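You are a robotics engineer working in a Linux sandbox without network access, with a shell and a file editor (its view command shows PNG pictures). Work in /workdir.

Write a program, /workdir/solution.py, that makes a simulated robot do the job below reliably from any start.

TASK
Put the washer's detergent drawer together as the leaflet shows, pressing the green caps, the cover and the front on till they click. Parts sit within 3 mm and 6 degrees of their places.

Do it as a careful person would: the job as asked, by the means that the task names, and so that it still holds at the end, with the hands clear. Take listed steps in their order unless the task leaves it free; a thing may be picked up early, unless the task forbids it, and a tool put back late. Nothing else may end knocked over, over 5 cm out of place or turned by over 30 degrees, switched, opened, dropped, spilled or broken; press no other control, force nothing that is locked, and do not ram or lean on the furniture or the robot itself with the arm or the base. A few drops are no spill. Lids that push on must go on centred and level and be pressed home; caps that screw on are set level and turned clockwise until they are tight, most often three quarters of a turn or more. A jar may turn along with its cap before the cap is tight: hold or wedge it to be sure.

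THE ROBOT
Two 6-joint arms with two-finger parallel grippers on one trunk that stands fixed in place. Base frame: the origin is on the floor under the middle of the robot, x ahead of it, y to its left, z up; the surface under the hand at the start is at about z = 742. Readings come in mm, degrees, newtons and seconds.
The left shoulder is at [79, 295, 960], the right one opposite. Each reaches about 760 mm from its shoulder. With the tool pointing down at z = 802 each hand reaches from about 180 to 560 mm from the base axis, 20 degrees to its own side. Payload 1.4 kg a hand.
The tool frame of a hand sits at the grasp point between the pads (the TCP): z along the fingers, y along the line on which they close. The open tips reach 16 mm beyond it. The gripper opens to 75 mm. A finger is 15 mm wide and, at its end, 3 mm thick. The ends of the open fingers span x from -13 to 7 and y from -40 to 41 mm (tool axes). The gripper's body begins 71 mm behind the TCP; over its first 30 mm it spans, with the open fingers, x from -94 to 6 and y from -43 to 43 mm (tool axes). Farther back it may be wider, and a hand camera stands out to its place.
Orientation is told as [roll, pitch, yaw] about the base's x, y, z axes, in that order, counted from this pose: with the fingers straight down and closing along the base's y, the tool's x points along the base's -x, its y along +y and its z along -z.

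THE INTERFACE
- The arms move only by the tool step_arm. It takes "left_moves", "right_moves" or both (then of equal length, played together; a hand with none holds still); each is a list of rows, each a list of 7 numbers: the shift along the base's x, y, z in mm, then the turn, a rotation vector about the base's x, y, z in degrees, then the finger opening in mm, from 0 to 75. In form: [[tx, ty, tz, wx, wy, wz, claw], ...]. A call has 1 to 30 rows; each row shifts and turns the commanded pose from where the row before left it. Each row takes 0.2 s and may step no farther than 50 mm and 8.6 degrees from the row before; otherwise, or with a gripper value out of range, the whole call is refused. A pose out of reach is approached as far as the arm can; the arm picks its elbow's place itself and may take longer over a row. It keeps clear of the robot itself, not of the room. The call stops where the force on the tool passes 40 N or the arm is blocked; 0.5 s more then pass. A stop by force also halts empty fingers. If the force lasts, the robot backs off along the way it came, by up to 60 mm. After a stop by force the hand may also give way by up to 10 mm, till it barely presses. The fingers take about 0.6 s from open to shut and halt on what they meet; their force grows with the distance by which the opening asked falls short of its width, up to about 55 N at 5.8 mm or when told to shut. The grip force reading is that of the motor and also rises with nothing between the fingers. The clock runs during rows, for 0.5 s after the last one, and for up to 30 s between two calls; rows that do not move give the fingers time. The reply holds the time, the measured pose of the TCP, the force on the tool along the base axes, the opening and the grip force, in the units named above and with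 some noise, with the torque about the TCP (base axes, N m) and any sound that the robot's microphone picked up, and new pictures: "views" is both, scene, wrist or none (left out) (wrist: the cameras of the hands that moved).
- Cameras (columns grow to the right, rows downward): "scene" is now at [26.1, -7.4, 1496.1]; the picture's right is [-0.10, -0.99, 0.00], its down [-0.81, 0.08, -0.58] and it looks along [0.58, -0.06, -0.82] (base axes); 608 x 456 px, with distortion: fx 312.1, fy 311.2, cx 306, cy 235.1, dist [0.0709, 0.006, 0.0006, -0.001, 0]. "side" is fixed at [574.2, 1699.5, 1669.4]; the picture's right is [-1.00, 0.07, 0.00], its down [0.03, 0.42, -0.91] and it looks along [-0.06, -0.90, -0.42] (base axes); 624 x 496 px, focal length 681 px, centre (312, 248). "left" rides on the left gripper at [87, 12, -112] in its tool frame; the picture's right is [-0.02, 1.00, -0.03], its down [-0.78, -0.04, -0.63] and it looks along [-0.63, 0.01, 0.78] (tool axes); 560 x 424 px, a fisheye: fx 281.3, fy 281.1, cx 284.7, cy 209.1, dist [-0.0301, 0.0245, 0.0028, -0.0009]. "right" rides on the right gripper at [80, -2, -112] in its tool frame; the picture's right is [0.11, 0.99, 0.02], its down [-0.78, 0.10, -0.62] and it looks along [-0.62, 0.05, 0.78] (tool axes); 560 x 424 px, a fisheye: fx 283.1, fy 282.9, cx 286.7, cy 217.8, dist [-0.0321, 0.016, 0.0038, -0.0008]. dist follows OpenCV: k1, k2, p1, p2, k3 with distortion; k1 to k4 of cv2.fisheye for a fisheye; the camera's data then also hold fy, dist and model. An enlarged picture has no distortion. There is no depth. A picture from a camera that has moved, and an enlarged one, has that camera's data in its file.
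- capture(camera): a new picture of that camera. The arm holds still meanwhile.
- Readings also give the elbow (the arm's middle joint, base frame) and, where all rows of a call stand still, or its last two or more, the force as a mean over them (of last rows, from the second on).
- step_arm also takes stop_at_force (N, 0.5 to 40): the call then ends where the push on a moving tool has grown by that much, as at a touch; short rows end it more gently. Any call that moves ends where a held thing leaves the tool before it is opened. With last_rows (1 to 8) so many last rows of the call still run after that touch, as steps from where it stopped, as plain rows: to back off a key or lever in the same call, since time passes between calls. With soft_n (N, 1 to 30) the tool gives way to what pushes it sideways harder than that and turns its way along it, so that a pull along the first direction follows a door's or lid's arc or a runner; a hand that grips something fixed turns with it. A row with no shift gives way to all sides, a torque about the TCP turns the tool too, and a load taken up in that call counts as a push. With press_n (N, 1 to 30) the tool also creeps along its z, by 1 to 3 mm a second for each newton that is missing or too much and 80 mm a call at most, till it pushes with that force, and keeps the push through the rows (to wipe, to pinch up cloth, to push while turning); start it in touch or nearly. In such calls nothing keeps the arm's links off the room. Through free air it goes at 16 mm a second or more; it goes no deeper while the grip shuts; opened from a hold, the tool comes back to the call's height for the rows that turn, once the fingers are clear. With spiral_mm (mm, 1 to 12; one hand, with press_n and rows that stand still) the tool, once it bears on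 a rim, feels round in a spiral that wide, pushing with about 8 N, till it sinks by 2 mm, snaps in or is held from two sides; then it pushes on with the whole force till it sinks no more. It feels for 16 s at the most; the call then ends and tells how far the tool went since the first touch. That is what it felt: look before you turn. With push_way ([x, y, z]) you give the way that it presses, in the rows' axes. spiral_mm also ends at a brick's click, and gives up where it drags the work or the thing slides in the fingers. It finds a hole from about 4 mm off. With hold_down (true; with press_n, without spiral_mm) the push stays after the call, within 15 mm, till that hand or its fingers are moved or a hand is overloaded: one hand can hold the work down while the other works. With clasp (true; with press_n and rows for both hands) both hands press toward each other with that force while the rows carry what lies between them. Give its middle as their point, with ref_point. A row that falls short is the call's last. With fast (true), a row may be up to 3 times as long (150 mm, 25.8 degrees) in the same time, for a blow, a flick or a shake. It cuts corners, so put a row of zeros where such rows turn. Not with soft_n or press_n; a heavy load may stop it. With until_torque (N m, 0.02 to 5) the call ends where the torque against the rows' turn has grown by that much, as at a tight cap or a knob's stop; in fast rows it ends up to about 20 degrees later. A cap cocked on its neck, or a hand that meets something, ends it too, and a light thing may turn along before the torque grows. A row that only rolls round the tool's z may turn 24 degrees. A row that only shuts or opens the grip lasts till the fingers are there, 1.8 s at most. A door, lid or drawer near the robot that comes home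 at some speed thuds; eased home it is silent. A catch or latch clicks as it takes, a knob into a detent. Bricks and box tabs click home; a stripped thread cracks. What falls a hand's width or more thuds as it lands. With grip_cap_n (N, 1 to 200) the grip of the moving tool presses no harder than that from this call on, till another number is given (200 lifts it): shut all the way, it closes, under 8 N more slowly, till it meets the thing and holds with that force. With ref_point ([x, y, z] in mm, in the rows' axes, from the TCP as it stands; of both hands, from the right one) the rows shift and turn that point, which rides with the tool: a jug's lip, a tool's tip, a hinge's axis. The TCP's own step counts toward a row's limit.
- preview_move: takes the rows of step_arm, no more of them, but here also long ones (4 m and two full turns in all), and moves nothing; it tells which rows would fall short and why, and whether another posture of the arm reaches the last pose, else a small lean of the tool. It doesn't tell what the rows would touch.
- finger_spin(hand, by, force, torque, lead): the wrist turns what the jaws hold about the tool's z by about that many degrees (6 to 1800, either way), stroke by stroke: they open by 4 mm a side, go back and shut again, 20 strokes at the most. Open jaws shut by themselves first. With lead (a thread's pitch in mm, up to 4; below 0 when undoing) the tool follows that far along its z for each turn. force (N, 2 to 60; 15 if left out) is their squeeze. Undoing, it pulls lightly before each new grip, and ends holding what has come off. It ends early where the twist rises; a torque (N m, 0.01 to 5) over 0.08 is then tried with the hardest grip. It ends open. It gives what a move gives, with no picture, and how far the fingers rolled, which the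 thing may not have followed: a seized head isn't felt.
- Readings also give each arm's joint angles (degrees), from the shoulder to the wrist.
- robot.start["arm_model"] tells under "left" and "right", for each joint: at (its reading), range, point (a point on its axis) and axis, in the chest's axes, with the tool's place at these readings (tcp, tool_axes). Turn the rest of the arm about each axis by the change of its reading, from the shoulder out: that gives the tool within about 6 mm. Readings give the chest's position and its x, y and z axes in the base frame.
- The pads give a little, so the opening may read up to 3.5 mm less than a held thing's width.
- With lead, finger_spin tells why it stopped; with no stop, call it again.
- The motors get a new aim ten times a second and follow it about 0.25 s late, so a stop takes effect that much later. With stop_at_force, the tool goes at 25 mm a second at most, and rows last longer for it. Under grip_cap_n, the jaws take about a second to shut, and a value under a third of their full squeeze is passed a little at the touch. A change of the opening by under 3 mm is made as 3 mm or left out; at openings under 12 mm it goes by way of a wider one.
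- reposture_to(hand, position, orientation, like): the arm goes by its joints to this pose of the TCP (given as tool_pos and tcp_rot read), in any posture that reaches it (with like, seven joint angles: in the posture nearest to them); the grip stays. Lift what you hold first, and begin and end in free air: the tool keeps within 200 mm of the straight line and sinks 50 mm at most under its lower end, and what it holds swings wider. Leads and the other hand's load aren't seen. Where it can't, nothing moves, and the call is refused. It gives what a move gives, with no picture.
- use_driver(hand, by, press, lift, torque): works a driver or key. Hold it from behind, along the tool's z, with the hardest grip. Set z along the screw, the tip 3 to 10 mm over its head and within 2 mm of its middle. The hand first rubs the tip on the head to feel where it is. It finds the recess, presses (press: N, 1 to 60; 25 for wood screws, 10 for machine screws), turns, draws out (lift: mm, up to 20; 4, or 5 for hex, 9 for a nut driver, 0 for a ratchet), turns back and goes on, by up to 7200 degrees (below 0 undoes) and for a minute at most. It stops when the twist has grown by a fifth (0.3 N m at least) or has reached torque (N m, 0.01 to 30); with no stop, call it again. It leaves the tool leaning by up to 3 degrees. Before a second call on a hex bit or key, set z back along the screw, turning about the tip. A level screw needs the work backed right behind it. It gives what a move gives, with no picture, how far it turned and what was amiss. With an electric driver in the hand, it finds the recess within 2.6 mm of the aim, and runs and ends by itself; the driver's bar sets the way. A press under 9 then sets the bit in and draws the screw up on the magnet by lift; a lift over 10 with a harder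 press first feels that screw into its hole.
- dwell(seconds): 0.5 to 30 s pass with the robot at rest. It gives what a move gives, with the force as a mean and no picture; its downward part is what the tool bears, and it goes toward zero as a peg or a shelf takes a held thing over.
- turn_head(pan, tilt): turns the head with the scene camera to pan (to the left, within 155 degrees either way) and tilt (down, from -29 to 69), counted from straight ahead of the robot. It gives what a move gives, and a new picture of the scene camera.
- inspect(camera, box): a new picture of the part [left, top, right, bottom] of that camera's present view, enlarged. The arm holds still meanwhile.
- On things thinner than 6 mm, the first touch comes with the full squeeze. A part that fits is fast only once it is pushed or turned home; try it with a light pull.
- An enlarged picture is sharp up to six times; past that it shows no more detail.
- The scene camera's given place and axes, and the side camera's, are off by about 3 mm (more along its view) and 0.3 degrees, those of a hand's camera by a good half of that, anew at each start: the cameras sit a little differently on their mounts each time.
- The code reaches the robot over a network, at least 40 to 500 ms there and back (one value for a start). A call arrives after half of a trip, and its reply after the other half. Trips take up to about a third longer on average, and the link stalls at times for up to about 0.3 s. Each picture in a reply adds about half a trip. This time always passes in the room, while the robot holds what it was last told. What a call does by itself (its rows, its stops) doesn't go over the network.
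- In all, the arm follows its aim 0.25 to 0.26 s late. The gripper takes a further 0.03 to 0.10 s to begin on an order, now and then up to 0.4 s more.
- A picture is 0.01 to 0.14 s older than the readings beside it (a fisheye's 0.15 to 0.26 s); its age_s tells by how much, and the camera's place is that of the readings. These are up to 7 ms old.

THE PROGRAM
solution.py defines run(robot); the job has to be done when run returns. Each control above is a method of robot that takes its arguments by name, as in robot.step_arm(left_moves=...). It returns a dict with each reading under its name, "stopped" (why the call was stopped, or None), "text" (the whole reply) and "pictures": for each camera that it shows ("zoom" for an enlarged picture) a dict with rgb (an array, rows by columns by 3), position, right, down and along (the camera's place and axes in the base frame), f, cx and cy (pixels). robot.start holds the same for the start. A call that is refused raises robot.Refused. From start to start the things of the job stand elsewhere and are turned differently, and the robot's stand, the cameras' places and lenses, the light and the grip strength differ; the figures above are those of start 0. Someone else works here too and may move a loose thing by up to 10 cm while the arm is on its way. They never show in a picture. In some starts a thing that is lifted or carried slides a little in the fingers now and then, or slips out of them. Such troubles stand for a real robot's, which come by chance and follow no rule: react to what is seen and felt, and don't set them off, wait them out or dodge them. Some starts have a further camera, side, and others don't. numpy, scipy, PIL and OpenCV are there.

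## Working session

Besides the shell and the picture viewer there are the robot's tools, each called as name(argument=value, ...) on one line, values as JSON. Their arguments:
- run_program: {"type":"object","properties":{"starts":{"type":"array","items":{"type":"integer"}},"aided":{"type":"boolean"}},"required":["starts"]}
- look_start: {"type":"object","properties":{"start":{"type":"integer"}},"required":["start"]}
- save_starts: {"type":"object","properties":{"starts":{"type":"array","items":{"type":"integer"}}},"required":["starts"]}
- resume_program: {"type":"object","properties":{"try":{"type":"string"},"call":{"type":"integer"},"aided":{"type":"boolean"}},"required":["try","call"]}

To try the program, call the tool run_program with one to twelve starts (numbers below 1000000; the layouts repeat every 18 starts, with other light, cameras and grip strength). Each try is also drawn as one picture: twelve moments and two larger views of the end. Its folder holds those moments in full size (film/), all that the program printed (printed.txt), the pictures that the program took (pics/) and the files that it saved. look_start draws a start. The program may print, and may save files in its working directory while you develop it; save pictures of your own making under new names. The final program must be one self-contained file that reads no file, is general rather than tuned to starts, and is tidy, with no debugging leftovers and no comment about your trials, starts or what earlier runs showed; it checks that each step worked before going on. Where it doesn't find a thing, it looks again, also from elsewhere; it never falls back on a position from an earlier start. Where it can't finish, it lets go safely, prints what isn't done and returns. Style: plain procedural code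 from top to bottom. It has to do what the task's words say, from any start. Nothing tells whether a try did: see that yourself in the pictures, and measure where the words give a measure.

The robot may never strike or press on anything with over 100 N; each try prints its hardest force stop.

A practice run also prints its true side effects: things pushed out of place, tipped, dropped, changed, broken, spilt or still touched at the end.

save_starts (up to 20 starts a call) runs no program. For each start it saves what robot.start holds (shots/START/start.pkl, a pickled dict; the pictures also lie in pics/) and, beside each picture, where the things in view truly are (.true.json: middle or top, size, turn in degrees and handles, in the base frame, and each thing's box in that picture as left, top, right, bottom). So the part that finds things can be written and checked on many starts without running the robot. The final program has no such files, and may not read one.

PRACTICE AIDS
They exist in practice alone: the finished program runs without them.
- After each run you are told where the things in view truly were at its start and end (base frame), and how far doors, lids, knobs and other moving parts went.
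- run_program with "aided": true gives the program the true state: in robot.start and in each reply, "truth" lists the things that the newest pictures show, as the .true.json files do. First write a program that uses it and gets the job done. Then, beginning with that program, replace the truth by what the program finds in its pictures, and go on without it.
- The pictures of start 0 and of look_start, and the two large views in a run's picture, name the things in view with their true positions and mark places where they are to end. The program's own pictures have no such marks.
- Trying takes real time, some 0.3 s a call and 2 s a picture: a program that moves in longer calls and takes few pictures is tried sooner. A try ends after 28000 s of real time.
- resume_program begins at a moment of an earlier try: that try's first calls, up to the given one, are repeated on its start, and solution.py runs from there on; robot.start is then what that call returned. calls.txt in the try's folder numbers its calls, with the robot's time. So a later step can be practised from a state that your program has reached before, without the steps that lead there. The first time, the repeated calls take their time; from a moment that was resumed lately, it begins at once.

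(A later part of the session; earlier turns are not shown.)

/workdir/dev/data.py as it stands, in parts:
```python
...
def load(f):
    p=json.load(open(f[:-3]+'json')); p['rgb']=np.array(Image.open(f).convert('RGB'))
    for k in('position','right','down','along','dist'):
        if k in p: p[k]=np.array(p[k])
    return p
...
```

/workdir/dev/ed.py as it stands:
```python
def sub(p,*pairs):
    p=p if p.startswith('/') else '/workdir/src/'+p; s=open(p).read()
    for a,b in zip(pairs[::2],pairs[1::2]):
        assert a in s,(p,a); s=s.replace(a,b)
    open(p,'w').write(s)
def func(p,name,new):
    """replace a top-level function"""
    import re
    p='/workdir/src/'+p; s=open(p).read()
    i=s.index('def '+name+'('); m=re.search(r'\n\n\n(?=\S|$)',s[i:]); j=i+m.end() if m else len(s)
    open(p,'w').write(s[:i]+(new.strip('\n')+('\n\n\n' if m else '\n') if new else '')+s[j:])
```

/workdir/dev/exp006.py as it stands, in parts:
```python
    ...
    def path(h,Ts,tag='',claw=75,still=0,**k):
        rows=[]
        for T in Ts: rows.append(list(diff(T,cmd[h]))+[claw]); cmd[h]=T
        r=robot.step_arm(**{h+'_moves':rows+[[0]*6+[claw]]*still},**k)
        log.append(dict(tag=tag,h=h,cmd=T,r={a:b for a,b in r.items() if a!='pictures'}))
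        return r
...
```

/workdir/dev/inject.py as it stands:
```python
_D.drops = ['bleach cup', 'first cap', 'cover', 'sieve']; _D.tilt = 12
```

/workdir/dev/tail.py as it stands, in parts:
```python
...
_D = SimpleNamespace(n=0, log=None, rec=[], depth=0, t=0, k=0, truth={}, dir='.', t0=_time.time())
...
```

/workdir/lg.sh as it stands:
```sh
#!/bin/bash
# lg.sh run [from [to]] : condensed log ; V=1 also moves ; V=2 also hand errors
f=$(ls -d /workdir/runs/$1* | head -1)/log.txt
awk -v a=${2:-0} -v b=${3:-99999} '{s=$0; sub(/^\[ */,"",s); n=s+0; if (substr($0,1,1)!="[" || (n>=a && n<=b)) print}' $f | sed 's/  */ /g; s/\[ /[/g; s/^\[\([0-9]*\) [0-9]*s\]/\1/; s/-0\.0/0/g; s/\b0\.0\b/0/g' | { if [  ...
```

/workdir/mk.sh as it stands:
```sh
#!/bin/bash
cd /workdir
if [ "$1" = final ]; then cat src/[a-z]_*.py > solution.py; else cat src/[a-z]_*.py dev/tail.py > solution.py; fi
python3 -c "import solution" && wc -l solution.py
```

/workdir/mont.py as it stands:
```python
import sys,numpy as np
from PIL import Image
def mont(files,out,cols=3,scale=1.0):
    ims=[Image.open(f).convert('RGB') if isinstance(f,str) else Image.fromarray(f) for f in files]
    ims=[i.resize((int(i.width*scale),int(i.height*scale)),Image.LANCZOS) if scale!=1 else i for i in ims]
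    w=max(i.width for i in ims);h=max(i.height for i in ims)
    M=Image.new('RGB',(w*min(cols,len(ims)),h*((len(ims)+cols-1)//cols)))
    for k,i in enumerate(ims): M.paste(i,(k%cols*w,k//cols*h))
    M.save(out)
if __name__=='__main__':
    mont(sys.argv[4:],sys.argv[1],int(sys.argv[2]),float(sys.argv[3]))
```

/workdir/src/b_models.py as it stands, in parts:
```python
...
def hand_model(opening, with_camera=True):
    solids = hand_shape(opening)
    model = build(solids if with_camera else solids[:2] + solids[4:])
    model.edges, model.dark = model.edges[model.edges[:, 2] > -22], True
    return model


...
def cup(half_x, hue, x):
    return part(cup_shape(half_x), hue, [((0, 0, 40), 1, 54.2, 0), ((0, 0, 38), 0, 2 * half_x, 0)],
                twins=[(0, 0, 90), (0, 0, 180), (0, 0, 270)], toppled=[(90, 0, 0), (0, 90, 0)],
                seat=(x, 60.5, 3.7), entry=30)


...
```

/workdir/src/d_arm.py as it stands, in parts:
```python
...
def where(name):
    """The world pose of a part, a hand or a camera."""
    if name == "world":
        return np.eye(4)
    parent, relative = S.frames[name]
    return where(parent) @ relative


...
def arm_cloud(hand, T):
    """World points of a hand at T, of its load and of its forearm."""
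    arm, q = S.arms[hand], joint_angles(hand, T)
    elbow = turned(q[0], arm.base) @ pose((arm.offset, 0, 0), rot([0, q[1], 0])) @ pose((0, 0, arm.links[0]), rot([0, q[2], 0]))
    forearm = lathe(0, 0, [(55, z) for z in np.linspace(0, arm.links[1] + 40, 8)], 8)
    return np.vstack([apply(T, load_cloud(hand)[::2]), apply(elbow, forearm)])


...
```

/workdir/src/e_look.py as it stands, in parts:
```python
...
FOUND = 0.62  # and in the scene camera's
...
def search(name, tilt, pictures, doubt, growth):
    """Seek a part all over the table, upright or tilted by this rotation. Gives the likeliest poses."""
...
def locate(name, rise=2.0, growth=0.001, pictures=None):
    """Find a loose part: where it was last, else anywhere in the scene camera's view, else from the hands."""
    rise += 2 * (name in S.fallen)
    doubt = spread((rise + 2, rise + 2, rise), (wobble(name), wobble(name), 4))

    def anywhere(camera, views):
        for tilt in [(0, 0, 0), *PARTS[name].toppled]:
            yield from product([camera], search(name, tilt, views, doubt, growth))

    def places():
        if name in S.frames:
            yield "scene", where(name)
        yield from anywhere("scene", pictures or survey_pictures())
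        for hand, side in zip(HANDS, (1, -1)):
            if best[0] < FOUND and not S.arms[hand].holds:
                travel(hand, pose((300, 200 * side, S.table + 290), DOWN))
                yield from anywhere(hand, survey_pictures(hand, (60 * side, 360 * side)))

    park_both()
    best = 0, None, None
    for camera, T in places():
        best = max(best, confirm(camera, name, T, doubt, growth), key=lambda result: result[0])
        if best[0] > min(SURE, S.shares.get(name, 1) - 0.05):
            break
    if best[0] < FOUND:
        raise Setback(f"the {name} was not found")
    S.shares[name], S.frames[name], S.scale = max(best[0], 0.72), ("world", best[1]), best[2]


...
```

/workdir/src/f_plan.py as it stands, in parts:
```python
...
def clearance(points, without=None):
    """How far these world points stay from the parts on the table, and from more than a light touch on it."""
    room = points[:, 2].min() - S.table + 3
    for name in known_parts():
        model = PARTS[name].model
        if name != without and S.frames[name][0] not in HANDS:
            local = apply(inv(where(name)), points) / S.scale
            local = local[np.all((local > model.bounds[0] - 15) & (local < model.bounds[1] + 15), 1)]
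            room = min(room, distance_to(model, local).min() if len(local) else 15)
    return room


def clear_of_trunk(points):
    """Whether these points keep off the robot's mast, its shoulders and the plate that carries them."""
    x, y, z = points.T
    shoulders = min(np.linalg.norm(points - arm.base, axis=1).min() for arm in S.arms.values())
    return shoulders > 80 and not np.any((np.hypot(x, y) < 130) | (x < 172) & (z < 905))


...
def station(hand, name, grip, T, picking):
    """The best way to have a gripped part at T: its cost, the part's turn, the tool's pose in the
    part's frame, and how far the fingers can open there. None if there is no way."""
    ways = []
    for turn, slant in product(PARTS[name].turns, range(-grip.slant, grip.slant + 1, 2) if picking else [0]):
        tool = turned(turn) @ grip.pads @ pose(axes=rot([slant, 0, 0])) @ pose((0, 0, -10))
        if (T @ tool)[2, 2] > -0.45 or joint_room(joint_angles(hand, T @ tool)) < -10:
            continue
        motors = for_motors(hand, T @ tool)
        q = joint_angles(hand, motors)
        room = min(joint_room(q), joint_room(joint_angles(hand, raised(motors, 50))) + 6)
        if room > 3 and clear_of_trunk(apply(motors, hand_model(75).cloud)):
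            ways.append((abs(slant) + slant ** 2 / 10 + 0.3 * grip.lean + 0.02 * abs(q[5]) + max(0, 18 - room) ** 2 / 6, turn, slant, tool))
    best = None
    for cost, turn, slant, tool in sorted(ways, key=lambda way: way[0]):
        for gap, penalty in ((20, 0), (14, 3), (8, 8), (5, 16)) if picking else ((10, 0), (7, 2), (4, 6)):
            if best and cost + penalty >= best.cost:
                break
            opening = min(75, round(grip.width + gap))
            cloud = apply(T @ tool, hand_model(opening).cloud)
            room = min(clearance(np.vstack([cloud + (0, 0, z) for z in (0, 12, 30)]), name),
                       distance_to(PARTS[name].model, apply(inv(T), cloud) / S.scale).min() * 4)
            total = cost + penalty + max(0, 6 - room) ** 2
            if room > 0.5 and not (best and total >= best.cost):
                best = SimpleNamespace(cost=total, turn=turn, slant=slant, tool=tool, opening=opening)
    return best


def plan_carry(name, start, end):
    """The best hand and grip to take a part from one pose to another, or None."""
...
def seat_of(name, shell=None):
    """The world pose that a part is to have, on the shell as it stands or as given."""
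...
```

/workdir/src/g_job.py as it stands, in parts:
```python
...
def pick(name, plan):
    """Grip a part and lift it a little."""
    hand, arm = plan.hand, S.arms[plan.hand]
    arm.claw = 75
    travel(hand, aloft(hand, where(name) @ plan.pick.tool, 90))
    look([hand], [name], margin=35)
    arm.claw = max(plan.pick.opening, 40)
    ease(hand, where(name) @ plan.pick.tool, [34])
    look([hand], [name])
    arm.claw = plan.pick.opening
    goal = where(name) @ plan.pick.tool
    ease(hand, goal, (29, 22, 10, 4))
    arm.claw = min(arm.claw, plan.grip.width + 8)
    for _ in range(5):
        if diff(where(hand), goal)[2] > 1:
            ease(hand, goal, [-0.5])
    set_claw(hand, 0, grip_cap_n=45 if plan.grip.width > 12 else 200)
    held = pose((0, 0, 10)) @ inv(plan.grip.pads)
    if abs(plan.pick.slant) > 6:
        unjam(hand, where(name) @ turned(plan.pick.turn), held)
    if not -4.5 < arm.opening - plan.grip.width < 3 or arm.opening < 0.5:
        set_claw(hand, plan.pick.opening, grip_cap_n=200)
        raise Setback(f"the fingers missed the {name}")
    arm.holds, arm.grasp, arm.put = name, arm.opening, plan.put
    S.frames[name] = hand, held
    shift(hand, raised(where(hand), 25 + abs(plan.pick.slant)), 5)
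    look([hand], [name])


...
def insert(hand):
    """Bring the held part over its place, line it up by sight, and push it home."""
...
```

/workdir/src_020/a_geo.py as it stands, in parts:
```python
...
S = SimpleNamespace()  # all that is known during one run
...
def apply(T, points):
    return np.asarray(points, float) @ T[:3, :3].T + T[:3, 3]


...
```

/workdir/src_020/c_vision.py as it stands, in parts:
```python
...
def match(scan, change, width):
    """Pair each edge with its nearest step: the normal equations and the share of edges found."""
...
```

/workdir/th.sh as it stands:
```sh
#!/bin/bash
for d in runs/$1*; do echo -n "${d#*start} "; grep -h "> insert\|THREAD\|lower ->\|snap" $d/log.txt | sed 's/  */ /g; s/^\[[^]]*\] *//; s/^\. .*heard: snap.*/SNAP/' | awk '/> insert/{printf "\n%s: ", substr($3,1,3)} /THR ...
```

```bash
cd /workdir && for s in 57 59 63 65; do echo == $s; egrep "SETBACK|INJECT|CONFIRM (bl|fi|so)|PLAN|THREAD" runs/021_start$s/log.txt | sed -n '/INJECT/,$p' | head -24 | tr -s ' ' | sed 's/o[0-9]*_[a-z]*.jpg//; s/THREAD \(\w*\).*/THREAD \1/; s/ end .*//' | cut -c1-190; done
```

```text
== 57
[113 247s] INJECTED DROP bleach cup [ 467.9 32.8 835.6 0.1 0.7 -131.2]
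[116 254s] SETBACK drive the bleach cup slipped out of the fingers
[120 261s] CONFIRM bleach cup scene [] [0.32, 0.36, 0.26, 0.26, 0.39, 0.34, 0.25, 0.25] [ 479.9 30.1 846.2 6.8 23.5 -127.8] 0.953  (0.7s)
[124 261s] CONFIRM bleach cup scene [0.9, 0.9, 0.89, 0.81, 0.81] [0.91, 0.59, 0.81, 0.55, 0.92, 0.59, 0.81, 0.55] [539.2 14.7 750.1 0.0 0.2 -42.5] 0.953  (0.7s)
[124 261s] PLAN left cost 44 lean 28 w 52 pick 9/72 put 19/62
[150 319s] THREAD True
[158 329s] PLAN left cost 5 lean 0 w 14 pick 0/34 put 4/21
[171 352s] INJECTED DROP first cap [469.6 270.9 842.8 -0.1 -1.4 -20.5]
[174 357s] SETBACK drive the first cap slipped out of the fingers
[178 367s] CONFIRM first cap scene [] [0.26, 0.27] [465.4 267.3 837.4 -7.2 -12.5 -20.0] 0.953  (0.1s)
[182 367s] CONFIRM first cap scene [0.88, 0.68, 0.67, 0.62, 0.62] [0.59, 0.6] [586.9 513.0 755.0 7.1 2.3 4.2] 0.953  (0.1s)
[183 367s] CONFIRM first cap scene [] [0.58, 0.57] [609.7 521.0 752.1 0.5 -7.1 4.1] 0.953  (0.2s)
[184 367s] CONFIRM first cap scene [] [0.53, 0.57] [ 583.7 -289.5 757.1 -4.3 -5.9 4.5] 0.953  (0.1s)
[185 367s] CONFIRM first cap scene [] [0.31, 0.35] [ 566.4 -281.6 757.6 -3.9 7.4 4.0] 0.953  (0.1s)
[186 367s] CONFIRM first cap scene [0.93, 0.83, 0.75, 0.74, 0.72] [0.87, 0.79, 0.87, 0.8] [518.5 326.5 764.1 88.3 -0.4 -39.8] 0.953  (0.2s)
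[186 367s] PLAN left cost 76 lean 42 w 14 pick 24/22 put 27/24
[217 426s] THREAD True
[239 480s] THREAD False
[258 531s] THREAD False
[259 533s] SETBACK insert the first cap does not go in
[286 610s] THREAD False
[305 662s] THREAD False
[324 713s] THREAD False
[325 715s] SETBACK insert the first cap does not go in
== 59
[113 260s] INJECTED DROP bleach cup [ 459.9 78.2 826.8 0.4 0.2 -115.6]
[116 266s] SETBACK drive the bleach cup slipped out of the fingers
[121 280s] CONFIRM bleach cup scene [] [0.08, 0.08, 0.07, 0.09, 0.08, 0.08, 0.07, 0.09] [469.6 79.3 826.1 -5.5 -7.9 154.5] 0.950  (0.5s)
[125 280s] CONFIRM bleach cup scene [0.79, 0.77, 0.74, 0.59, 0.58] [0.79, 0.54, 0.74, 0.56, 0.79, 0.54, 0.74, 0.56] [495.2 199.1 740.6 -2.1 -0.2 109.8] 0.950  (0.7s)
[126 280s] CONFIRM bleach cup scene [0.86, 0.84, 0.83, 0.83, 0.83] [0.85, 0.74, 0.84, 0.83, 0.79, 0.8, 0.79, 0.79] [485.6 218.7 765.8 90.5 20.7 20.3] 0.950  (0.6s)
[127 280s] CONFIRM bleach cup scene [] [0.84, 0.76, 0.84, 0.82, 0.84, 0.78, 0.84, 0.74] [489.4 220.2 762.1 90.4 3.4 19.9] 0.950  (0.6s)
[128 280s] SETBACK plan_restage the bleach cup cannot be gripped where it lies
[130 280s] CONFIRM bleach cup scene [] [0.84, 0.79, 0.83, 0.8, 0.84, 0.81, 0.84, 0.81] [489.6 220.3 761.8 90.3 2.5 20.0] 0.950  (0.7s)
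[131 280s] CONFIRM bleach cup scene [] [0.83, 0.84, 0.83, 0.77, 0.84, 0.83, 0.83, 0.8] [488.3 219.8 761.6 91.2 -80.7 18.9] 0.950  (0.7s)
[132 280s] SETBACK plan_restage the bleach cup cannot be gripped where it lies
[134 280s] CONFIRM bleach cup scene [] [0.83, 0.84, 0.8, 0.84, 0.83, 0.84, 0.8, 0.81] [489.9 220.4 761.5 90.4 1.8 19.9] 0.950  (0.5s)
[135 280s] CONFIRM bleach cup scene [] [0.83, 0.82, 0.83, 0.82, 0.83, 0.82, 0.83, 0.82] [489.7 220.3 761.7 90.4 2.0 19.9] 0.950  (0.7s)
[136 280s] SETBACK plan_restage the bleach cup cannot be gripped where it lies
[138 280s] CONFIRM bleach cup scene [] [0.83, 0.82, 0.83, 0.82, 0.83, 0.82, 0.83, 0.82] [ 489.5 220.2 761.7 -90.3 -3.4 -160.1] 0.950  (0.6s)
[139 280s] CONFIRM bleach cup scene [] [0.82, 0.83, 0.83, 0.79, 0.83, 0.79, 0.83, 0.79] [489.8 220.3 761.6 90.4 1.8 19.9] 0.950  (0.5s)
[140 280s] SETBACK plan_restage the bleach cup cannot be gripped where it lies
[142 280s] CONFIRM bleach cup scene [] [0.82, 0.79, 0.82, 0.81, 0.83, 0.78, 0.83, 0.78] [ 489.8 220.3 761.7 -90.4 -1.8 -160.2] 0.950  (0.7s)
[143 280s] CONFIRM bleach cup scene [] [0.83, 0.82, 0.83, 0.82, 0.82, 0.81, 0.82, 0.82] [489.5 220.2 761.7 90.4 4.3 19.9] 0.950  (0.7s)
[144 280s] SETBACK plan_restage the bleach cup cannot be gripped where it lies
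[146 280s] CONFIRM bleach cup scene [] [0.84, 0.8, 0.83, 0.8, 0.84, 0.8, 0.84, 0.81] [489.9 220.4 761.8 90.4 1.1 19.9] 0.950  (0.7s)
[147 280s] CONFIRM bleach cup scene [] [0.83, 0.81, 0.83, 0.83, 0.83, 0.73, 0.83, 0.82] [ 489.8 220.3 761.8 -90.4 -1.3 -160.2] 0.950  (0.5s)
[148 280s] SETBACK plan_restage the bleach cup cannot be gripped where it lies
[150 280s] CONFIRM bleach cup scene [] [0.82, 0.8, 0.82, 0.81, 0.83, 0.81, 0.83, 0.81] [ 489.6 220.2 761.8 -90.3 -2.9 -160.1] 0.950  (0.6s)
[151 280s] CONFIRM bleach cup scene [] [0.84, 0.78, 0.84, 0.81, 0.84, 0.8, 0.84, 0.8] [489.8 220.3 761.7 90.4 1.5 19.9] 0.950  (0.7s)
== 63
[111 273s] INJECTED DROP bleach cup [363.3 80.1 839.8 2.0 -2.8 65.8]
[114 279s] SETBACK drive the bleach cup slipped out of the fingers
[120 296s] CONFIRM bleach cup scene [] [0.37, 0.2, 0.36, 0.37, 0.37, 0.21, 0.2, 0.37] [355.4 85.3 836.6 1.7 -9.5 -7.1] 0.943  (0.8s)
[124 296s] CONFIRM bleach cup scene [0.72, 0.71, 0.69, 0.69, 0.55] [0.66, 0.47, 0.64, 0.45, 0.66, 0.44, 0.64, 0.45] [395.7 89.6 749.7 -4.3 -0.4 83.1] 0.943  (1.0s)
[125 296s] CONFIRM bleach cup scene [0.81, 0.81, 0.81, 0.81, 0.74] [0.69, 0.86, 0.69, 0.86, 0.69, 0.86, 0.69, 0.86] [397.8 111.7 769.6 95.9 -88.6 -12.1] 0.943  (0.6s)
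[126 296s] CONFIRM bleach cup scene [] [0.87, 0.69, 0.87, 0.69, 0.86, 0.69, 0.87, 0.69] [398.4 111.8 768.4 -92.4 88.3 171.4] 0.943  (0.6s)
[127 296s] PLAN right cost 49 lean 56 w 51 pick 32/65 put 27/61
[148 368s] SETBACK fit_part the bleach cup had to be set down for a new grip
[151 373s] CONFIRM bleach cup scene [] [0.22, 0.22, 0.18, 0.16, 0.19, 0.22, 0.2, 0.17] [ 311.3 -165.6 762.8 -0.7 1.9 179.4] 0.943  (0.8s)
[155 373s] CONFIRM bleach cup scene [0.73, 0.73, 0.73, 0.71, 0.71] [0.68, 0.38, 0.67, 0.38, 0.68, 0.38, 0.67, 0.36] [ 323.3 -162.2 750.5 -2.3 0.4 62.7] 0.943  (0.7s)
[156 373s] CONFIRM bleach cup scene [0.86, 0.86, 0.85, 0.75, 0.66] [0.79, 0.79, 0.79, 0.79, 0.79, 0.79, 0.79, 0.79] [ 314.5 -181.9 769.6 -91.3 -73.6 -26.1] 0.943  (0.5s)
[157 373s] CONFIRM bleach cup scene [] [0.6, 0.79, 0.59, 0.8, 0.78, 0.79, 0.59, 0.8] [ 333.9 -143.0 770.3 -86.5 83.2 156.0] 0.943  (0.6s)
[158 373s] CONFIRM bleach cup scene [] [0.42, 0.45, 0.38, 0.45, 0.45, 0.44, 0.45, 0.43] [610.4 433.1 775.3 148.9 81.9 88.8] 0.943  (0.8s)
[159 373s] CONFIRM bleach cup scene [0.89, 0.88, 0.87, 0.87, 0.86] [0.8, 0.77, 0.8, 0.79, 0.8, 0.79, 0.8, 0.79] [ 314.2 -181.8 769.9 93.0 81.7 155.6] 0.943  (0.5s)
[160 373s] CONFIRM bleach cup scene [] [0.8, 0.77, 0.8, 0.79, 0.8, 0.79, 0.8, 0.79] [ 314.3 -181.9 769.5 -92.6 -81.6 -24.8] 0.943  (0.5s)
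[161 373s] PLAN left cost 48 lean 49 w 51 pick 28/71 put 16/61
[182 456s] SETBACK fit_part the bleach cup had to be set down for a new grip
[185 461s] CONFIRM bleach cup scene [] [0.61, 0.46, 0.59, 0.45, 0.62, 0.46, 0.6, 0.45] [336.6 217.4 756.0 -1.7 -2.4 90.0] 0.943  (0.6s)
[189 461s] CONFIRM bleach cup scene [0.74, 0.73, 0.72, 0.72, 0.54] [0.63, 0.4, 0.61, 0.37, 0.62, 0.4, 0.61, 0.39] [335.2 216.5 758.8 -1.3 -2.5 90.2] 0.943  (0.6s)
[190 461s] CONFIRM bleach cup scene [] [0.45, 0.59, 0.44, 0.6, 0.45, 0.59, 0.44, 0.61] [339.5 218.4 753.1 -3.8 -2.6 89.9] 0.943  (0.5s)
[191 461s] CONFIRM bleach cup scene [0.75, 0.74, 0.73, 0.72, 0.69] [0.63, 0.87, 0.6, 0.85, 0.63, 0.87, 0.6, 0.85] [341.7 242.2 766.9 107.0 -88.4 -16.6] 0.943  (0.6s)
[192 461s] CONFIRM bleach cup scene [] [0.87, 0.6, 0.86, 0.63, 0.87, 0.6, 0.86, 0.63] [342.1 242.5 765.9 105.2 -88.3 -14.8] 0.943  (0.6s)
[193 461s] PLAN right cost 54 lean 56 w 51 pick 18/71 put 26/61
[213 524s] SETBACK drive the right hand did not arrive
== 65
[108 251s] INJECTED DROP bleach cup [ 444.1 14.5 823.2 -0.8 -2.3 -140.8]
[111 257s] SETBACK drive the bleach cup slipped out of the fingers
[115 265s] CONFIRM bleach cup scene [] [0.33, 0.17, 0.35, 0.18, 0.33, 0.19, 0.35, 0.19] [444.7 41.8 827.6 23.4 -19.8 40.8] 0.961  (0.8s)
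[119 265s] CONFIRM bleach cup scene [0.87, 0.87, 0.85, 0.79, 0.79] [0.86, 0.55, 0.77, 0.55, 0.86, 0.54, 0.77, 0.5] [ 493.2 52.9 731.6 0.1 -0.4 -143.1] 0.961  (0.8s)
[119 265s] PLAN left cost 14 lean 7 w 52 pick 3/72 put 6/62
[145 324s] THREAD True
[153 334s] PLAN left cost 5 lean 0 w 14 pick 1/34 put 4/21
[166 357s] INJECTED DROP first cap [466.4 82.6 824.4 -1.6 -0.3 46.8]
[169 362s] SETBACK drive the first cap slipped out of the fingers
[173 374s] CONFIRM first cap scene [] [0.08, 0.07] [470.4 86.9 828.7 1.4 3.6 46.4] 0.961  (0.1s)
[177 374s] CONFIRM first cap scene [0.96, 0.69, 0.68, 0.66, 0.66] [0.57, 0.58] [615.9 521.5 735.6 6.5 -2.8 13.7] 0.961  (0.1s)
[178 374s] CONFIRM first cap scene [] [0.54, 0.53] [629.3 519.6 735.0 -8.9 1.4 1.9] 0.961  (0.1s)
[179 374s] CONFIRM first cap scene [] [0.66, 0.66] [409.6 45.7 734.2 -6.0 17.4 11.2] 0.961  (0.2s)
[180 374s] CONFIRM first cap scene [] [0.6, 0.57] [601.2 512.2 739.4 3.9 10.7 2.2] 0.961  (0.1s)
[181 374s] CONFIRM first cap scene [0.92, 0.92, 0.87, 0.86, 0.83] [0.92, 0.81, 0.92, 0.81] [449.7 57.8 741.0 90.2 1.6 -73.8] 0.961  (0.2s)
[182 374s] CONFIRM first cap scene [] [0.93, 0.81, 0.93, 0.82] [450.5 58.0 739.7 90.5 1.1 -73.8] 0.961  (0.2s)
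[183 374s] SETBACK plan_restage the first cap cannot be gripped where it lies
[185 374s] CONFIRM first cap scene [] [0.93, 0.82, 0.93, 0.82] [451.3 58.1 738.4 90.7 0.6 -73.8] 0.961  (0.2s)
[186 374s] CONFIRM first cap scene [] [0.94, 0.82, 0.93, 0.82] [452.0 58.2 737.2 90.9 2.2 -73.8] 0.961  (0.2s)
[187 374s] SETBACK plan_restage the first cap cannot be gripped where it lies
[189 374s] CONFIRM first cap scene [] [0.94, 0.83, 0.94, 0.82] [452.6 58.3 736.1 91.1 1.8 -73.8] 0.961  (0.2s)
[190 374s] CONFIRM first cap scene [] [0.94, 0.84, 0.94, 0.84] [453.1 58.3 735.2 91.3 1.4 -73.8] 0.961  (0.2s)
[191 374s] SETBACK plan_restage the first cap cannot be gripped where it lies
[193 374s] CONFIRM first cap scene [] [0.94, 0.82, 0.94, 0.82] [453.8 58.4 734.2 91.5 1.1 -73.7] 0.961  (0.2s)
```

```bash
cd /workdir && W=170 ./lg.sh 021_start57 186 226 | grep -v "shell \[" ; V=1 W=170 ./lg.sh 021_start63 127 148
```

```text
186 CONFIRM first cap scene [0.93, 0.83, 0.75, 0.74, 0.72] [0.87, 0.79, 0.87, 0.8] [518.5 326.5 764.1 88.3 -0.4 -39.8] 0.953 o186_firstcap.jpg (0.2s)
186 > fit_part first cap
186 PLAN left cost 76 lean 42 w 14 pick 24/22 put 27/24 end [424.0 -28.4 761.1 0.8 -0.6 -135.5]
186 > pick first cap
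188 REG ['left'] {'first cap': 0.8} (0.3s)
188 first cap [518.7 326.5 764.0 90.8 -0.3 -39.6] moved [0.2 0 -0.1 2.0 -1.5 0.2]
190 REG ['left'] {'first cap': 0.71} (0.4s)
190 first cap [519.6 326.9 763.8 89.0 -0.7 -39.7] moved [0.9 0.3 -0.2 -1.6 0.9 -0.1]
202 REG ['left'] {'first cap': 0.57} (0.5s)
202 first cap [510.3 328.5 769.3 79.1 -59.2 -29.0] moved [3.8 0.3 3.7 0.4 3.1 0.1]
202 > insert first cap
204 plan_watch (array([383.5, -138.4, 951.1]), array([16.6, 4.5, 96.7, 55.1, -33.2, -51.2])) (0.4s)
208 REG ['right', 'left'] {'shell': 0.82, 'softener cup': 0.91, 'first cap': 0.85} (1.0s)
208 softener cup [417.2 -22.5 754.4 0.4 -0.8 -135.5] moved [0.7 0 0.5 -0.3 -0.2 0] VS SEAT [0.9 0 0.5 0.4 -1.0 -0.1]
208 first cap [424.7 -32.0 832.7 -1.7 14.2 58.4] moved [2.9 1.0 5.9 -0.3 15.1 0] VS SEAT [2.3 3.1 71.3 -1.4 13.3 -166.0]
213 REG ['right', 'left'] {'shell': 0.86, 'softener cup': 0.92, 'first cap': 0.77} (0.7s)
213 softener cup [417.3 -22.0 754.4 0.5 -0.6 -135.4] moved [-0.3 0 -0.1 0 0.2 0] VS SEAT [0.5 0 0.5 0.3 -0.9 -0.1]
213 first cap [420.8 -31.0 803.8 0.6 -2.1 59.2] moved [2.6 0.1 2.2 -0.6 -2.8 0.1] VS SEAT [4.3 -0.2 42.4 0.9 -2.8 -165.4]
217 THREAD True 4 [0.5 0 4.8 -0.3] [-0.2 -0.1 -4.1 0]
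220 REG ['right', 'left'] {'shell': 0.86, 'softener cup': 0.95, 'first cap': 0.75} (0.8s)
220 softener cup [417.3 -22.0 754.3 0.4 -0.7 -135.3] moved [0.1 0 -0.1 -0.1 -0.1 0.1] VS SEAT [0.6 0 0.4 0.3 -1.0 0]
220 first cap [422.7 -32.7 792.0 0.1 -1.5 59.2] moved [4.7 -0.6 -1.5 -0.9 -2.2 0] VS SEAT [4.2 2.2 30.6 0.3 -2.3 -165.6]
224 REG ['right', 'left'] {'shell': 0.86, 'softener cup': 0.94, 'first cap': 0.77} (0.9s)
224 softener cup [417.5 -21.7 754.4 0.5 -0.7 -135.3] moved [0 0 0.1 0.1 0 -0.1] VS SEAT [0.6 0 0.5 0.4 -1.0 0]
224 first cap [426.3 -30.8 806.8 -1.1 -0.9 59.6] moved [1.8 -0.8 -0.2 0.8 -0.2 0] VS SEAT [0.8 3.6 45.4 -0.8 -1.7 -165.1]
127 plan_restage right cost 49 lean 56 w 51 pick 32/65 put 27/61 end [300.0 -180.0 746.4 0 0 90.0] (2.3s)
127 PLAN right cost 49 lean 56 w 51 pick 32/65 put 27/61 end [300.0 -180.0 746.4 0 0 90.0]
127 > pick bleach cup
128 . r 30 [286.0 510.9 -80.5] at [435.2 -12.1 871.8] F [-6.6 -4.8 -0.3] o 74.8 0 
129 . r 7 [-47.0 82.1 -8.6] at [388.9 68.4 863.1] F [-1.4 -1.6 0.5] o 74.8 0.1 
130 REG ['right'] {'bleach cup': 0.73} (0.6s)
130 bleach cup [398.0 112.2 768.4 -156.3 88.6 106.9] moved [-0.4 0.4 0.1 1.0 -1.3 -0.6]
131 . r 7 [-3.0 7.5 -39.8] at [387.5 77.3 826.2] F [0.2 0.3 1.6] o 64.7 0 
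132 REG ['right'] {'bleach cup': 0.6} (0.9s)
132 bleach cup [398.0 112.5 768.4 -3.8 89.0 -101.0] moved [0 0.3 0 -2.3 -0.2 -0.5]
133 . r 2 [-1.3 1.6 -6.7] at [384.0 78.2 816.5] F [0.5 -1.3 1.9] o 64.7 0.1 
134 . r 2 [1.0 0.6 -6.1] at [387.0 81.0 814.7] F [0.2 -0.1 0.6] o 64.7 0.1 
135 . r 3 [-0.7 -0.9 -14.3] at [384.7 77.8 796.7] F [-1.3 -1.5 1.7] o 64.7 0.1 
136 . r 2 [0.7 1.0 -4.7] at [387.2 80.8 793.4] F [0.4 -0.6 1.9] o 64.7 0.1 
137 . r 2 [-0.7 -0.7 -4.8] at [386.2 79.7 788.5] F [0.6 0.8 1.1] o 58.6 0 
138 . r 4 [0 0 0] at [386.6 81.0 788.7] F [1.4 0.6 0.8] o 50.8 40.7 {'grip_cap_n': 45} 
139 . r 7 [0.2 1.0 25.3] at [383.4 77.8 804.6] F [-0.4 -0.2 -1.4] o 50.8 40.3 
140 REG ['right'] {'bleach cup': 0.6} (0.6s)
140 bleach cup [395.3 109.5 784.4 -16.2 87.7 -113.5] moved [0.9 0.2 -1.3 0 0.5 -0.2]
140 > set_down bleach cup
141 . r 30 [-75.7 -252.0 69.0] at [310.2 -171.3 877.9] F [4.2 -1.2 -1.3] o 50.8 40.5 
142 . r 13 [-9.2 -22.8 -70.5] at [300.9 -193.3 809.3] F [2.8 -3.5 -3.2] o 50.8 40.5 
143 . r 3 [-0.2 0.5 -8.6] at [301.7 -193.6 803.6] F [1.1 -0.2 5.7] o 50.8 40.5 
144 . r 3 [-0.7 0.8 -9.1] at [303.1 -191.9 804.4] F [-2.0 -0.5 10.1] o 50.8 40.5 
145 . r 3 [-1.5 -0.3 -10.7] at [305.3 -191.9 804.4] F [-5.0 0.8 15.8] o 50.8 40.9 
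146 . r 2 [-2.8 -0.3 -5.3] at [305.5 -191.3 803.6] F [-3.7 -2.0 17.5] o 50.8 41.0 
146 > release right 66.8
147 . r 4 [0 0 0] at [304.9 -190.2 803.7] F [-4.3 -0.3 16.3] o 66.4 0.1 {'grip_cap_n': 200} 
148 . r 12 [0.9 1.6 64.1] at [297.1 -191.6 840.8] F [0.7 -0.5 -1.4] o 66.7 0 
148 SETBACK fit_part the bleach cup had to be set down for a new grip
148 > locate shell
```

```bash
cd /workdir && python3 - <<'E'
import glob,re,numpy as np
for f in sorted(glob.glob('runs/019_*/log.txt')+glob.glob('runs/020_*/log.txt')):
    L=open(f).read().splitlines(); cur=None; out=[]
    for l in L:
        m=re.search(r'> insert (.*)',l)
        if m: cur=m.group(1).strip()
        if 'THREAD' in l: cur=None
        if cur and re.search(r'\]\s+'+cur+r' \[',l):
            v=np.array(re.search(r'moved \[(.*?)\]',l).group(1).split(),float)
            if np.abs(v[:3]).max()>2.5 or np.abs(v[3:]).max()>3.5: out.append(cur[:5]+str(v.tolist()).replace(',',''))
    if out: print(f[5:16],*out)
E
grep -l "slipped" runs/0[01]*/log.txt runs/020*/log.txt
```

```text
019_start37 front[0.2 -3.3 -9.3 6.3 1.3 -0.6] front[0.1 -4.5 2.8 5.5 0.1 0.4]
019_start41 gate[3.7 -1.7 -3.3 1.9 -0.7 0.2]
019_start42 softe[-1.4 0.6 2.9 -1.0 -1.7 -1.0]
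019_start44 front[4.8 0.6 -2.2 0.2 -1.9 0.0] front[-0.5 0.2 -7.5 -0.2 6.7 0.5]
019_start46 bleac[-2.6 -0.2 3.5 0.4 -4.4 -0.2] gate[-0.6 -0.2 4.1 0.2 -1.7 0.1] front[-3.8 -4.9 3.2 4.7 0.5 -1.4]
019_start48 gate[-1.1 0.0 5.6 -0.2 -1.5 -0.1] front[0.0 2.9 -0.1 -2.6 0.0 -0.0]
019_start53 first[-0.4 -0.4 1.0 1.5 -4.4 0.1] first[0.2 0.0 -0.6 -0.9 4.2 0.0] secon[-7.6 -0.3 -4.6 -0.2 4.9 0.0] secon[5.0 0.1 3.8 -0.5 -8.8 -0.0] secon[-6.6 -1.4 -5.9 0.9 4.2 -0.0] secon[-5.4 0.4 -4.7 1.0 2.0 0.0]
020_start49 gate[-0.3 1.1 2.8 -1.0 -0.6 -0.8] front[-1.1 -0.9 2.6 0.9 -0.8 -0.0]
020_start51 softe[-1.5 0.4 3.1 -0.1 -2.4 -0.1] first[-0.4 -0.1 0.6 1.3 -4.7 0.1] first[0.1 0.3 -0.1 -1.4 4.6 -0.0]
020_start54 gate[-0.4 -0.8 3.5 0.4 -1.3 0.6]
020_start55 first[-0.9 0.1 1.7 0.9 -5.1 0.0] first[0.5 0.3 -0.9 -1.3 5.3 -0.2] front[0.1 -0.4 2.6 0.6 0.3 0.1]
020_start58 gate[0.1 -0.2 3.7 0.3 -0.5 0.1]
020_start61 gate[-0.7 -0.1 4.4 -0.1 -1.1 -0.2]
020_start71 bleac[0.6 0.6 3.2 -0.6 -2.3 -0.2]
runs/017_start30/log.txt
```

```bash
cd /workdir/runs/021_start63 && python3 ../../mont.py /tmp/m.png 3 0.5 o126_bleachcup.jpg o132_bleachcup.jpg o140_bleachcup.jpg o160_bleachcup.jpg ../021_start59/o131_bleachcup.jpg ../021_start57/o202_firstcap.jpg
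```

```text
(no output)
```

View /tmp/m.png

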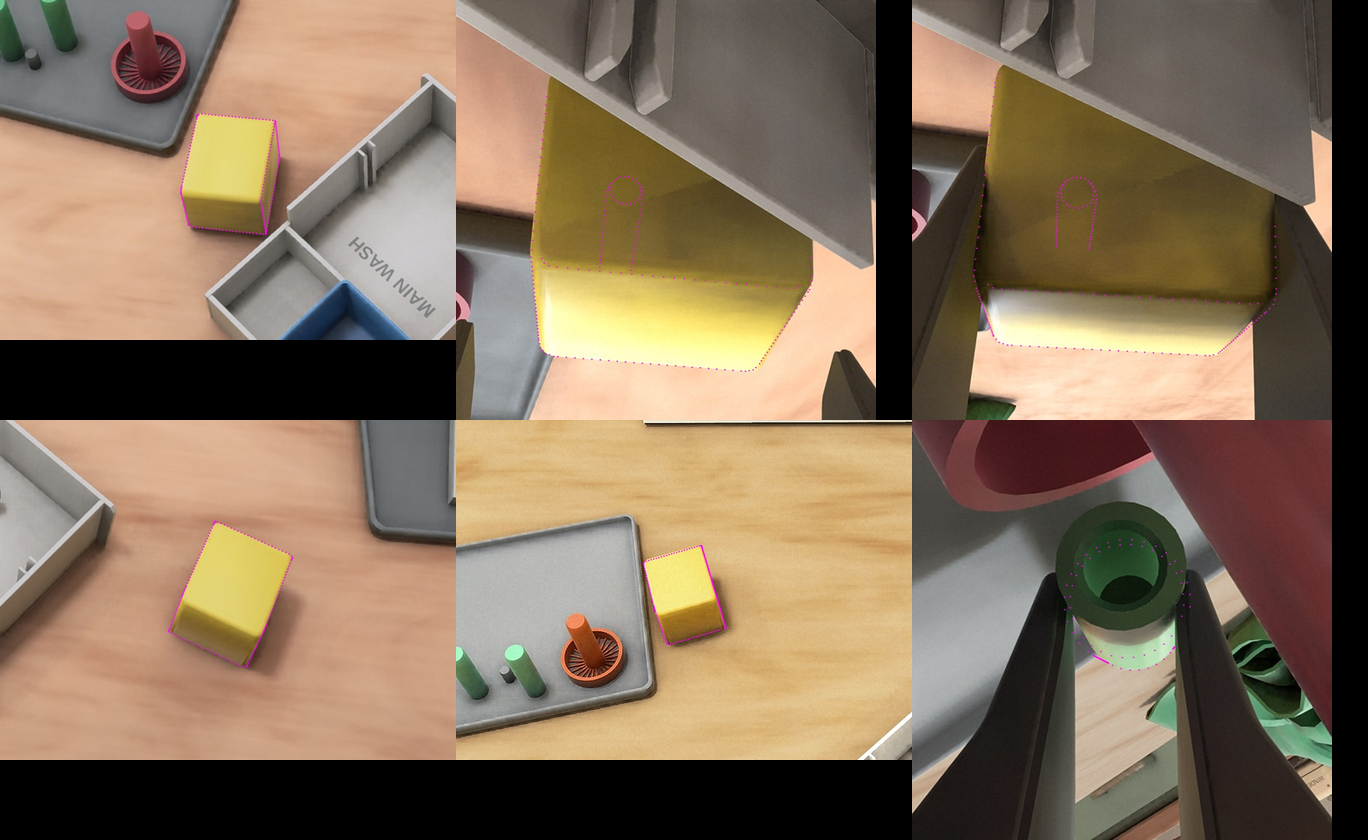

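```bash
cd /workdir && egrep "SETBACK|INJECT|PLAN|THREAD|> (let_go|set_down|release)" runs/021_start63/log.txt | sed -n '/213 /,$p' | head -40 | tr -s ' ' | sed 's/o[0-9]*_[a-z]*.jpg//; s/THREAD \(\w*\).*/THREAD \1/' | cut -c1-150; grep '!!' runs/021_start63/log.txt | grep -v "stopped in row" | tr -s ' ' | sed 's/at \[.*!!/!!/' | cut -c1-260 | head
```

```text
[213 524s] SETBACK drive the right hand did not arrive
[217 534s] PLAN right cost 4 lean 0 w 51 pick 1/71 put 3/61 end [314.6 58.3 750.4 0.1 -0.2 44.5]
[246 596s] THREAD True
[250 603s] > release right 61
[254 607s] PLAN left cost 1 lean 0 w 14 pick 1/34 put 0/24 end [268.3 26.3 757.4 -0.0 -0.3 45.0]
[269 640s] INJECTED DROP first cap [335.1 57.9 839.0 0.4 0.2 -61.5]
[272 646s] SETBACK drive the first cap slipped out of the fingers
[285 653s] SETBACK plan_restage the first cap cannot be gripped where it lies
[298 653s] PLAN left cost 2 lean 0 w 14 pick 2/34 put 0/24 end [268.5 26.0 757.1 -0.0 -0.3 45.2]
[318 718s] SETBACK insert the softener cup is not where it was expected
[318 718s] > let_go
[321 750s] > set_down first cap
[326 762s] > release left 28.2
[347 791s] PLAN left cost 0 lean 0 w 14 pick 0/34 put 0/24 end [264.9 23.4 757.3 0.1 -0.3 52.3]
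[366 824s] SETBACK insert the softener cup is not where it was expected
[386 890s] THREAD True
[398 913s] THREAD True
[412 938s] SETBACK insert the softener cup is not where it was expected
[425 1002s] SETBACK locate the shell was not found
[425 1002s] > let_go
[427 1029s] > set_down first cap
[432 1037s] > release left 28.2
[455 1107s] SETBACK plan_restage the first cap cannot be gripped where it lies
[459 1107s] SETBACK plan_restage the first cap cannot be gripped where it lies
[459 1107s] > let_go
[208 517s] . r 4 [ 0.4 0.5 -35.7] !! the right forearm leant on something, up to 7 N
[209 518s] . r 3 [ 0.2 1.5 -9.3] !! the right forearm leant on something, up to 4 N
[210 520s] . r 2 [-1.2 0.2 -7.6] !! the right forearm leant on something, up to 4 N
[211 521s] . r 2 [-1.9 -1.5 -6.4] !! the right forearm leant on something, up to 9 N
[212 522s] . r 2 [-2.8 -2.8 -5.5] !! the right forearm leant on something, up to 11 N
[213 524s] . r 4 [0.0 0.0 0.0] !! right hand out of reach, approached as far as the arm can: row 1 (row 1: the arm can't take that pose from this posture; short by 0.0 mm and 3.0 degrees) | the right forearm leant on something, up to 8 N
[433 1039s] . l 4 [0.0 0.0 0.0] !! heard: thud
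```

```bash
cd /workdir && grep '!!' runs/019*/log.txt runs/020*/log.txt | sed 's/\[.*!!/ /; s/stopped in row [0-9]* (.* hand)//; s/heard: snap//' | tr -s ' |' | grep -v 'txt: *|* *$' | cut -c1-150 | uniq -c | head -30; grep -h PLAN runs/020*/log.txt | awk '{for(i=1;i<=NF;i++) if($i=="lean") print $(i+1)}' | sort -n | uniq -c | tr '\n' ' '
```

```text
      3 runs/019_start37/log.txt: : the force on the tool changed by as much as was asked; the commanded pose now lies on the row's line, as far along as the 
      2 runs/019_start37/log.txt: | : the force on the tool changed by as much as was asked; the commanded pose now lies on the row's line, as far along as th
      1 runs/019_start37/log.txt: : the force on the tool changed by as much as was asked; the commanded pose now lies on the row's line, as far along as the 
      1 runs/019_start37/log.txt: | : the force on the tool changed by as much as was asked; the commanded pose now lies on the row's line, as far along as th
      1 runs/019_start37/log.txt: : the force on the tool changed by as much as was asked; the commanded pose now lies on the row's line, as far along as the 
      1 runs/019_start37/log.txt: | : the force on the tool changed by as much as was asked; the commanded pose now lies on the row's line, as far along as th
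      3 runs/019_start40/log.txt: : the force on the tool changed by as much as was asked; the commanded pose now lies on the row's line, as far along as the 
      3 runs/019_start40/log.txt: | : the force on the tool changed by as much as was asked; the commanded pose now lies on the row's line, as far along as th
      2 runs/019_start40/log.txt: : the force on the tool changed by as much as was asked; the commanded pose now lies on the row's line, as far along as the 
      1 runs/019_start40/log.txt: | : the force on the tool changed by as much as was asked; the commanded pose now lies on the row's line, as far along as th
      4 runs/019_start41/log.txt: : the force on the tool changed by as much as was asked; the commanded pose now lies on the row's line, as far along as the 
      1 runs/019_start41/log.txt: | : the force on the tool changed by as much as was asked; the commanded pose now lies on the row's line, as far along as th
      2 runs/019_start41/log.txt: : the force on the tool changed by as much as was asked; the commanded pose now lies on the row's line, as far along as the 
      1 runs/019_start41/log.txt: | : the force on the tool changed by as much as was asked; the commanded pose now lies on the row's line, as far along as th
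      4 runs/019_start42/log.txt: : the force on the tool changed by as much as was asked; the commanded pose now lies on the row's line, as far along as the 
      2 runs/019_start44/log.txt: : the force on the tool changed by as much as was asked; the commanded pose now lies on the row's line, as far along as the 
      1 runs/019_start44/log.txt: | : the force on the tool changed by as much as was asked; the commanded pose now lies on the row's line, as far along as th
      1 runs/019_start44/log.txt: : the force on the tool changed by as much as was asked; the commanded pose now lies on the row's line, as far along as the 
      1 runs/019_start44/log.txt: | : the force on the tool changed by as much as was asked; the commanded pose now lies on the row's line, as far along as th
      2 runs/019_start44/log.txt: : the force on the tool changed by as much as was asked; the commanded pose now lies on the row's line, as far along as the 
      1 runs/019_start44/log.txt: | : the force on the tool changed by as much as was asked; the commanded pose now lies on the row's line, as far along as th
      2 runs/019_start45/log.txt: : the force on the tool changed by as much as was asked; the commanded pose now lies on the row's line, as far along as the 
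      1 runs/019_start45/log.txt: | : the force on the tool changed by as much as was asked; the commanded pose now lies on the row's line, as far along as th
      1 runs/019_start45/log.txt: : the force on the tool changed by as much as was asked; the commanded pose now lies on the row's line, as far along as the 
      1 runs/019_start45/log.txt: | : the force on the tool changed by as much as was asked; the commanded pose now lies on the row's line, as far along as th
      1 runs/019_start45/log.txt: : the force on the tool changed by as much as was asked; the commanded pose now lies on the row's line, as far along as the 
      1 runs/019_start45/log.txt: | : the force on the tool changed by as much as was asked; the commanded pose now lies on the row's line, as far along as th
      2 runs/019_start45/log.txt: : the force on the tool changed by as much as was asked; the commanded pose now lies on the row's line, as far along as the 
      1 runs/019_start45/log.txt: | : the force on the tool changed by as much as was asked; the commanded pose now lies on the row's line, as far along as th
      3 runs/019_start46/log.txt: : the force on the tool changed by as much as was asked; the commanded pose now lies on the row's line, as far along as the 
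     89 0      13 7      12 14       1 21       2 28       1 35 
```

```bash
cd /workdir && cat > odd.sh <<'E'
#!/bin/bash
grep '!!' runs/$1*/log.txt | egrep 'leant|thud|crack|blocked|passed|left the|out of reach|overload' | sed 's/\/log.txt:\[ *\([0-9]*\).*!!/ \1/; s/runs\///; s/approached as far as the arm can//' | cut -c1-${W:-170} | head -${N:-20}
E
chmod +x odd.sh; ./odd.sh 020; grep -c leant runs/019*/log.txt | grep -v :0
```

```text
020_start60 319 left hand out of reach, : row 15 (row 15: the arm would meet the robot's body; short by 10.0 mm and 3.0 degrees)
```

```bash
cd /workdir && grep -B14 -A12 "slipped" runs/017_start30/log.txt | grep -v "moved" | tr -s ' ' | cut -c1-330 | head -30; ls runs | cut -d_ -f1 | uniq -c | tr -s ' \n' ' '
```

```text
[ 38 129s] . l 2 [-0.2 1.5 -3.6] at [507.9 140.3 811.4] F [ 3.6 -0.5 0.1] o 22.9 0.1 
[ 39 130s] . l 2 [ 1.4 0.0 -4.9] at [511.3 139.8 811.4] F [-4.2 0.6 0.4] o 22.9 0.1 
[ 40 131s] . l 3 [ -0.7 0.3 -14.1] at [511.4 140.0 797.5] F [ 1.4 -0.9 -0.3] o 22.9 0.1 
[ 41 133s] . l 2 [-0.8 0.2 -7.0] at [509.9 139.1 790.6] F [ 9.5 -2.1 -1.3] o 22.9 0.1 
[ 42 134s] . l 2 [ 0.1 0.7 -4.9] at [510.3 141.1 786.9] F [-0.1 -0.1 -0.2] o 11.0 0.1 
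[ 43 135s] . l 2 [-0.1 -0.5 -0.9] at [509.9 140.8 785.7] F [-2.2 0.7 0.7] o 11.0 0.0 
[ 44 137s] . l 4 [0.0 0.0 0.0] at [510.8 140.4 784.7] F [ 2.3 -0.2 1.2] o 2.6 53.0 {'grip_cap_n': 200} 
[ 45 139s] . l 6 [ 0.9 -0.2 24.2] at [507.5 141.4 799.6] F [-3.2 0.7 -2.3] o 2.6 53.2 
[ 46 139s] REG ['left'] {'shell': 0.87} scale 0.9969 o046_shell.jpg (0.2s)
[ 46 139s] > set_down shell 30
[ 47 141s] . l 22 [-132.6 -98.0 0.4] at [504.4 139.9 816.5] F [-2.7 0.6 -0.4] o 0.0 40.7 !! stopped in row 5 (left hand): the held thing left the tool; the commanded pose is now the measured one
[ 47 141s] SETBACK set_down the shell slipped out of the fingers
[ 47 141s] > let_go
[ 48 143s] . l 6 [ 0.1 -0.9 41.6] at [505.3 139.9 854.3] F [ 2.1 -0.6 0.0] o 0.0 40.9 
[ 49 150s] . l 30 [-354.6 380.2 92.0] at [150.9 519.5 949.8] F [1.4 1.1 0.6] o 0.0 40.6 
[ 49 150s] > locate shell
[ 50 150s] CONFIRM shell False [] [0.45, 0.44, 0.34] [526.4 97.5 761.1 0.8 -1.7 129.5] 0.997 o050_shell.jpg (0.4s)
[ 54 150s] CONFIRM shell True [0.91, 0.55, 0.54, 0.5, 0.48] [0.9, 0.9, 0.42] [540.4 99.3 740.9 -0.0 -0.0 129.3] 0.997 o054_shell.jpg (0.3s)
[ 54 150s] search shell True (21.2s)
[ 54 150s] > move_shell
[ 55 150s] plan_bench left cost 23 lean 0 w 3 pick 4/23 put 0/13 end [340.0 0.0 740.9 0.0 0.0 45.0] (2.0s)
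[ 55 150s] PLAN left cost 23 lean 0 w 3 pick 4/23 put 0/13 end [340.0 0.0 740.9 0.0 0.0 45.0]
[ 55 150s] > pick shell
[ 56 183s] . l 28 [ 356.4 -375.8 -102.1] at [507.7 143.7 851.0] F [-2.3 1.7 0.2] o 74.8 0.0 
 1 002 1 003 12 004 1 005 1 006 1 007 1 008 1 009 1 010 1 011 1 012 1 013 1 014 1 015 1 016 4 017 8 018 12 019 12 020 4 021 
```

```bash
cd /workdir && python3 - <<'E'
import sys; sys.path.insert(0,'dev')
from ed import *
sub('b_models.py','''(0, 0, 270)], toppled=[(90, 0, 0), (0, 90, 0)],
                seat=''','''(0, 0, 270)], seat=''')
sub('f_plan.py','clear_of_trunk(apply(motors, hand_model(75).cloud))','clear_of_trunk(arm_cloud(hand, motors))',
'''    room = points[:, 2].min() - S.table + 3
''','''    room = points[:, 2].min() - S.table + 2
''')
sub('e_look.py','''    rise += 2 * (name in S.fallen)
''','''    rise, least = (4, max(FOUND, S.shares[name] - 0.12)) if name in S.fallen else (rise, FOUND)
''','''            if best[0] < FOUND and not''','''            if best[0] < least and not''','''    if best[0] < FOUND:
        raise''','''    if best[0] < least:
        raise''')
E
rm dev/inject.py; ./mk.sh; cat > dev/t_plan.py <<'E'
from regs import *
import glob,re
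X._D.log=open('/dev/null','w')
for fo in sorted(glob.glob('/workdir/runs/020_*')):
    out=[]; t=time.time()
    for l in open(fo+'/log.txt'):
        m=re.match(r'\[ *(\d+).*> (fit_part (.*)|move_shell)',l)
        if m: n,name=int(m.group(1)),(m.group(3) or 'shell').strip()
        m=re.match(r'\[ *(\d+).*PLAN \w+ cost (\d+)',l)
        if m and int(m.group(1))==n:
            vars(S).update(pickle.load(open(f'{fo}/state{n}.pkl','rb')))
            p=plan_carry(name,where(name),seat_of(name)); c=p and round(p.cost)
            if c is None or abs(c-int(m.group(2)))>3: out.append((name,m.group(2),c))
    print(fo[-2:],out,'%.0fs'%(time.time()-t))
E
cd dev; python3 t_plan.py
```

```text
1641 solution.py
49 [] 3s
50 [('softener cup', '9', 2)] 1s
51 [] 1s
54 [] 2s
55 [] 2s
56 [('softener cup', '9', 3)] 1s
58 [] 2s
60 [] 1s
61 [] 2s
62 [] 2s
64 [] 2s
71 [] 2s
```

```bash
cd /workdir && python3 - <<'E'
import sys; sys.path.insert(0,'dev')
from ed import *
sub('g_job.py','''    S.frames[name] = hand, held
''','''    S.frames[name] = hand, held
    S.fallen.discard(name)
''')
E
./mk.sh; cat seats.sh
```

```text
1642 solution.py
#!/bin/bash
for d in runs/$1*; do awk '/> insert/{n=$NF} /> release/{f=1} /VS SEAT/{if(f && index($0,n)){print; f=0}} /> fit_part/{f=0}' $d/log.txt; done | sed 's/^\[[^]]*\] *//; s/\[.*VS SEAT//; s/  */ /g' | python3 -c "
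import sys,re,numpy as np,collections
np.set_printoptions(precision=1,suppress=True)
D=collections.defaultdict(list)
for l in sys.stdin:
    n,v=l.split('['); D[n.strip()].append([float(x) for x in v.strip(' ]\n').split()])
for n,v in D.items(): v=np.array(v)[:,:5]; print(n,len(v),'mean',v.mean(0),'sd',v.std(0),'z',v[:,2].min(),v[:,2].max())
"
```

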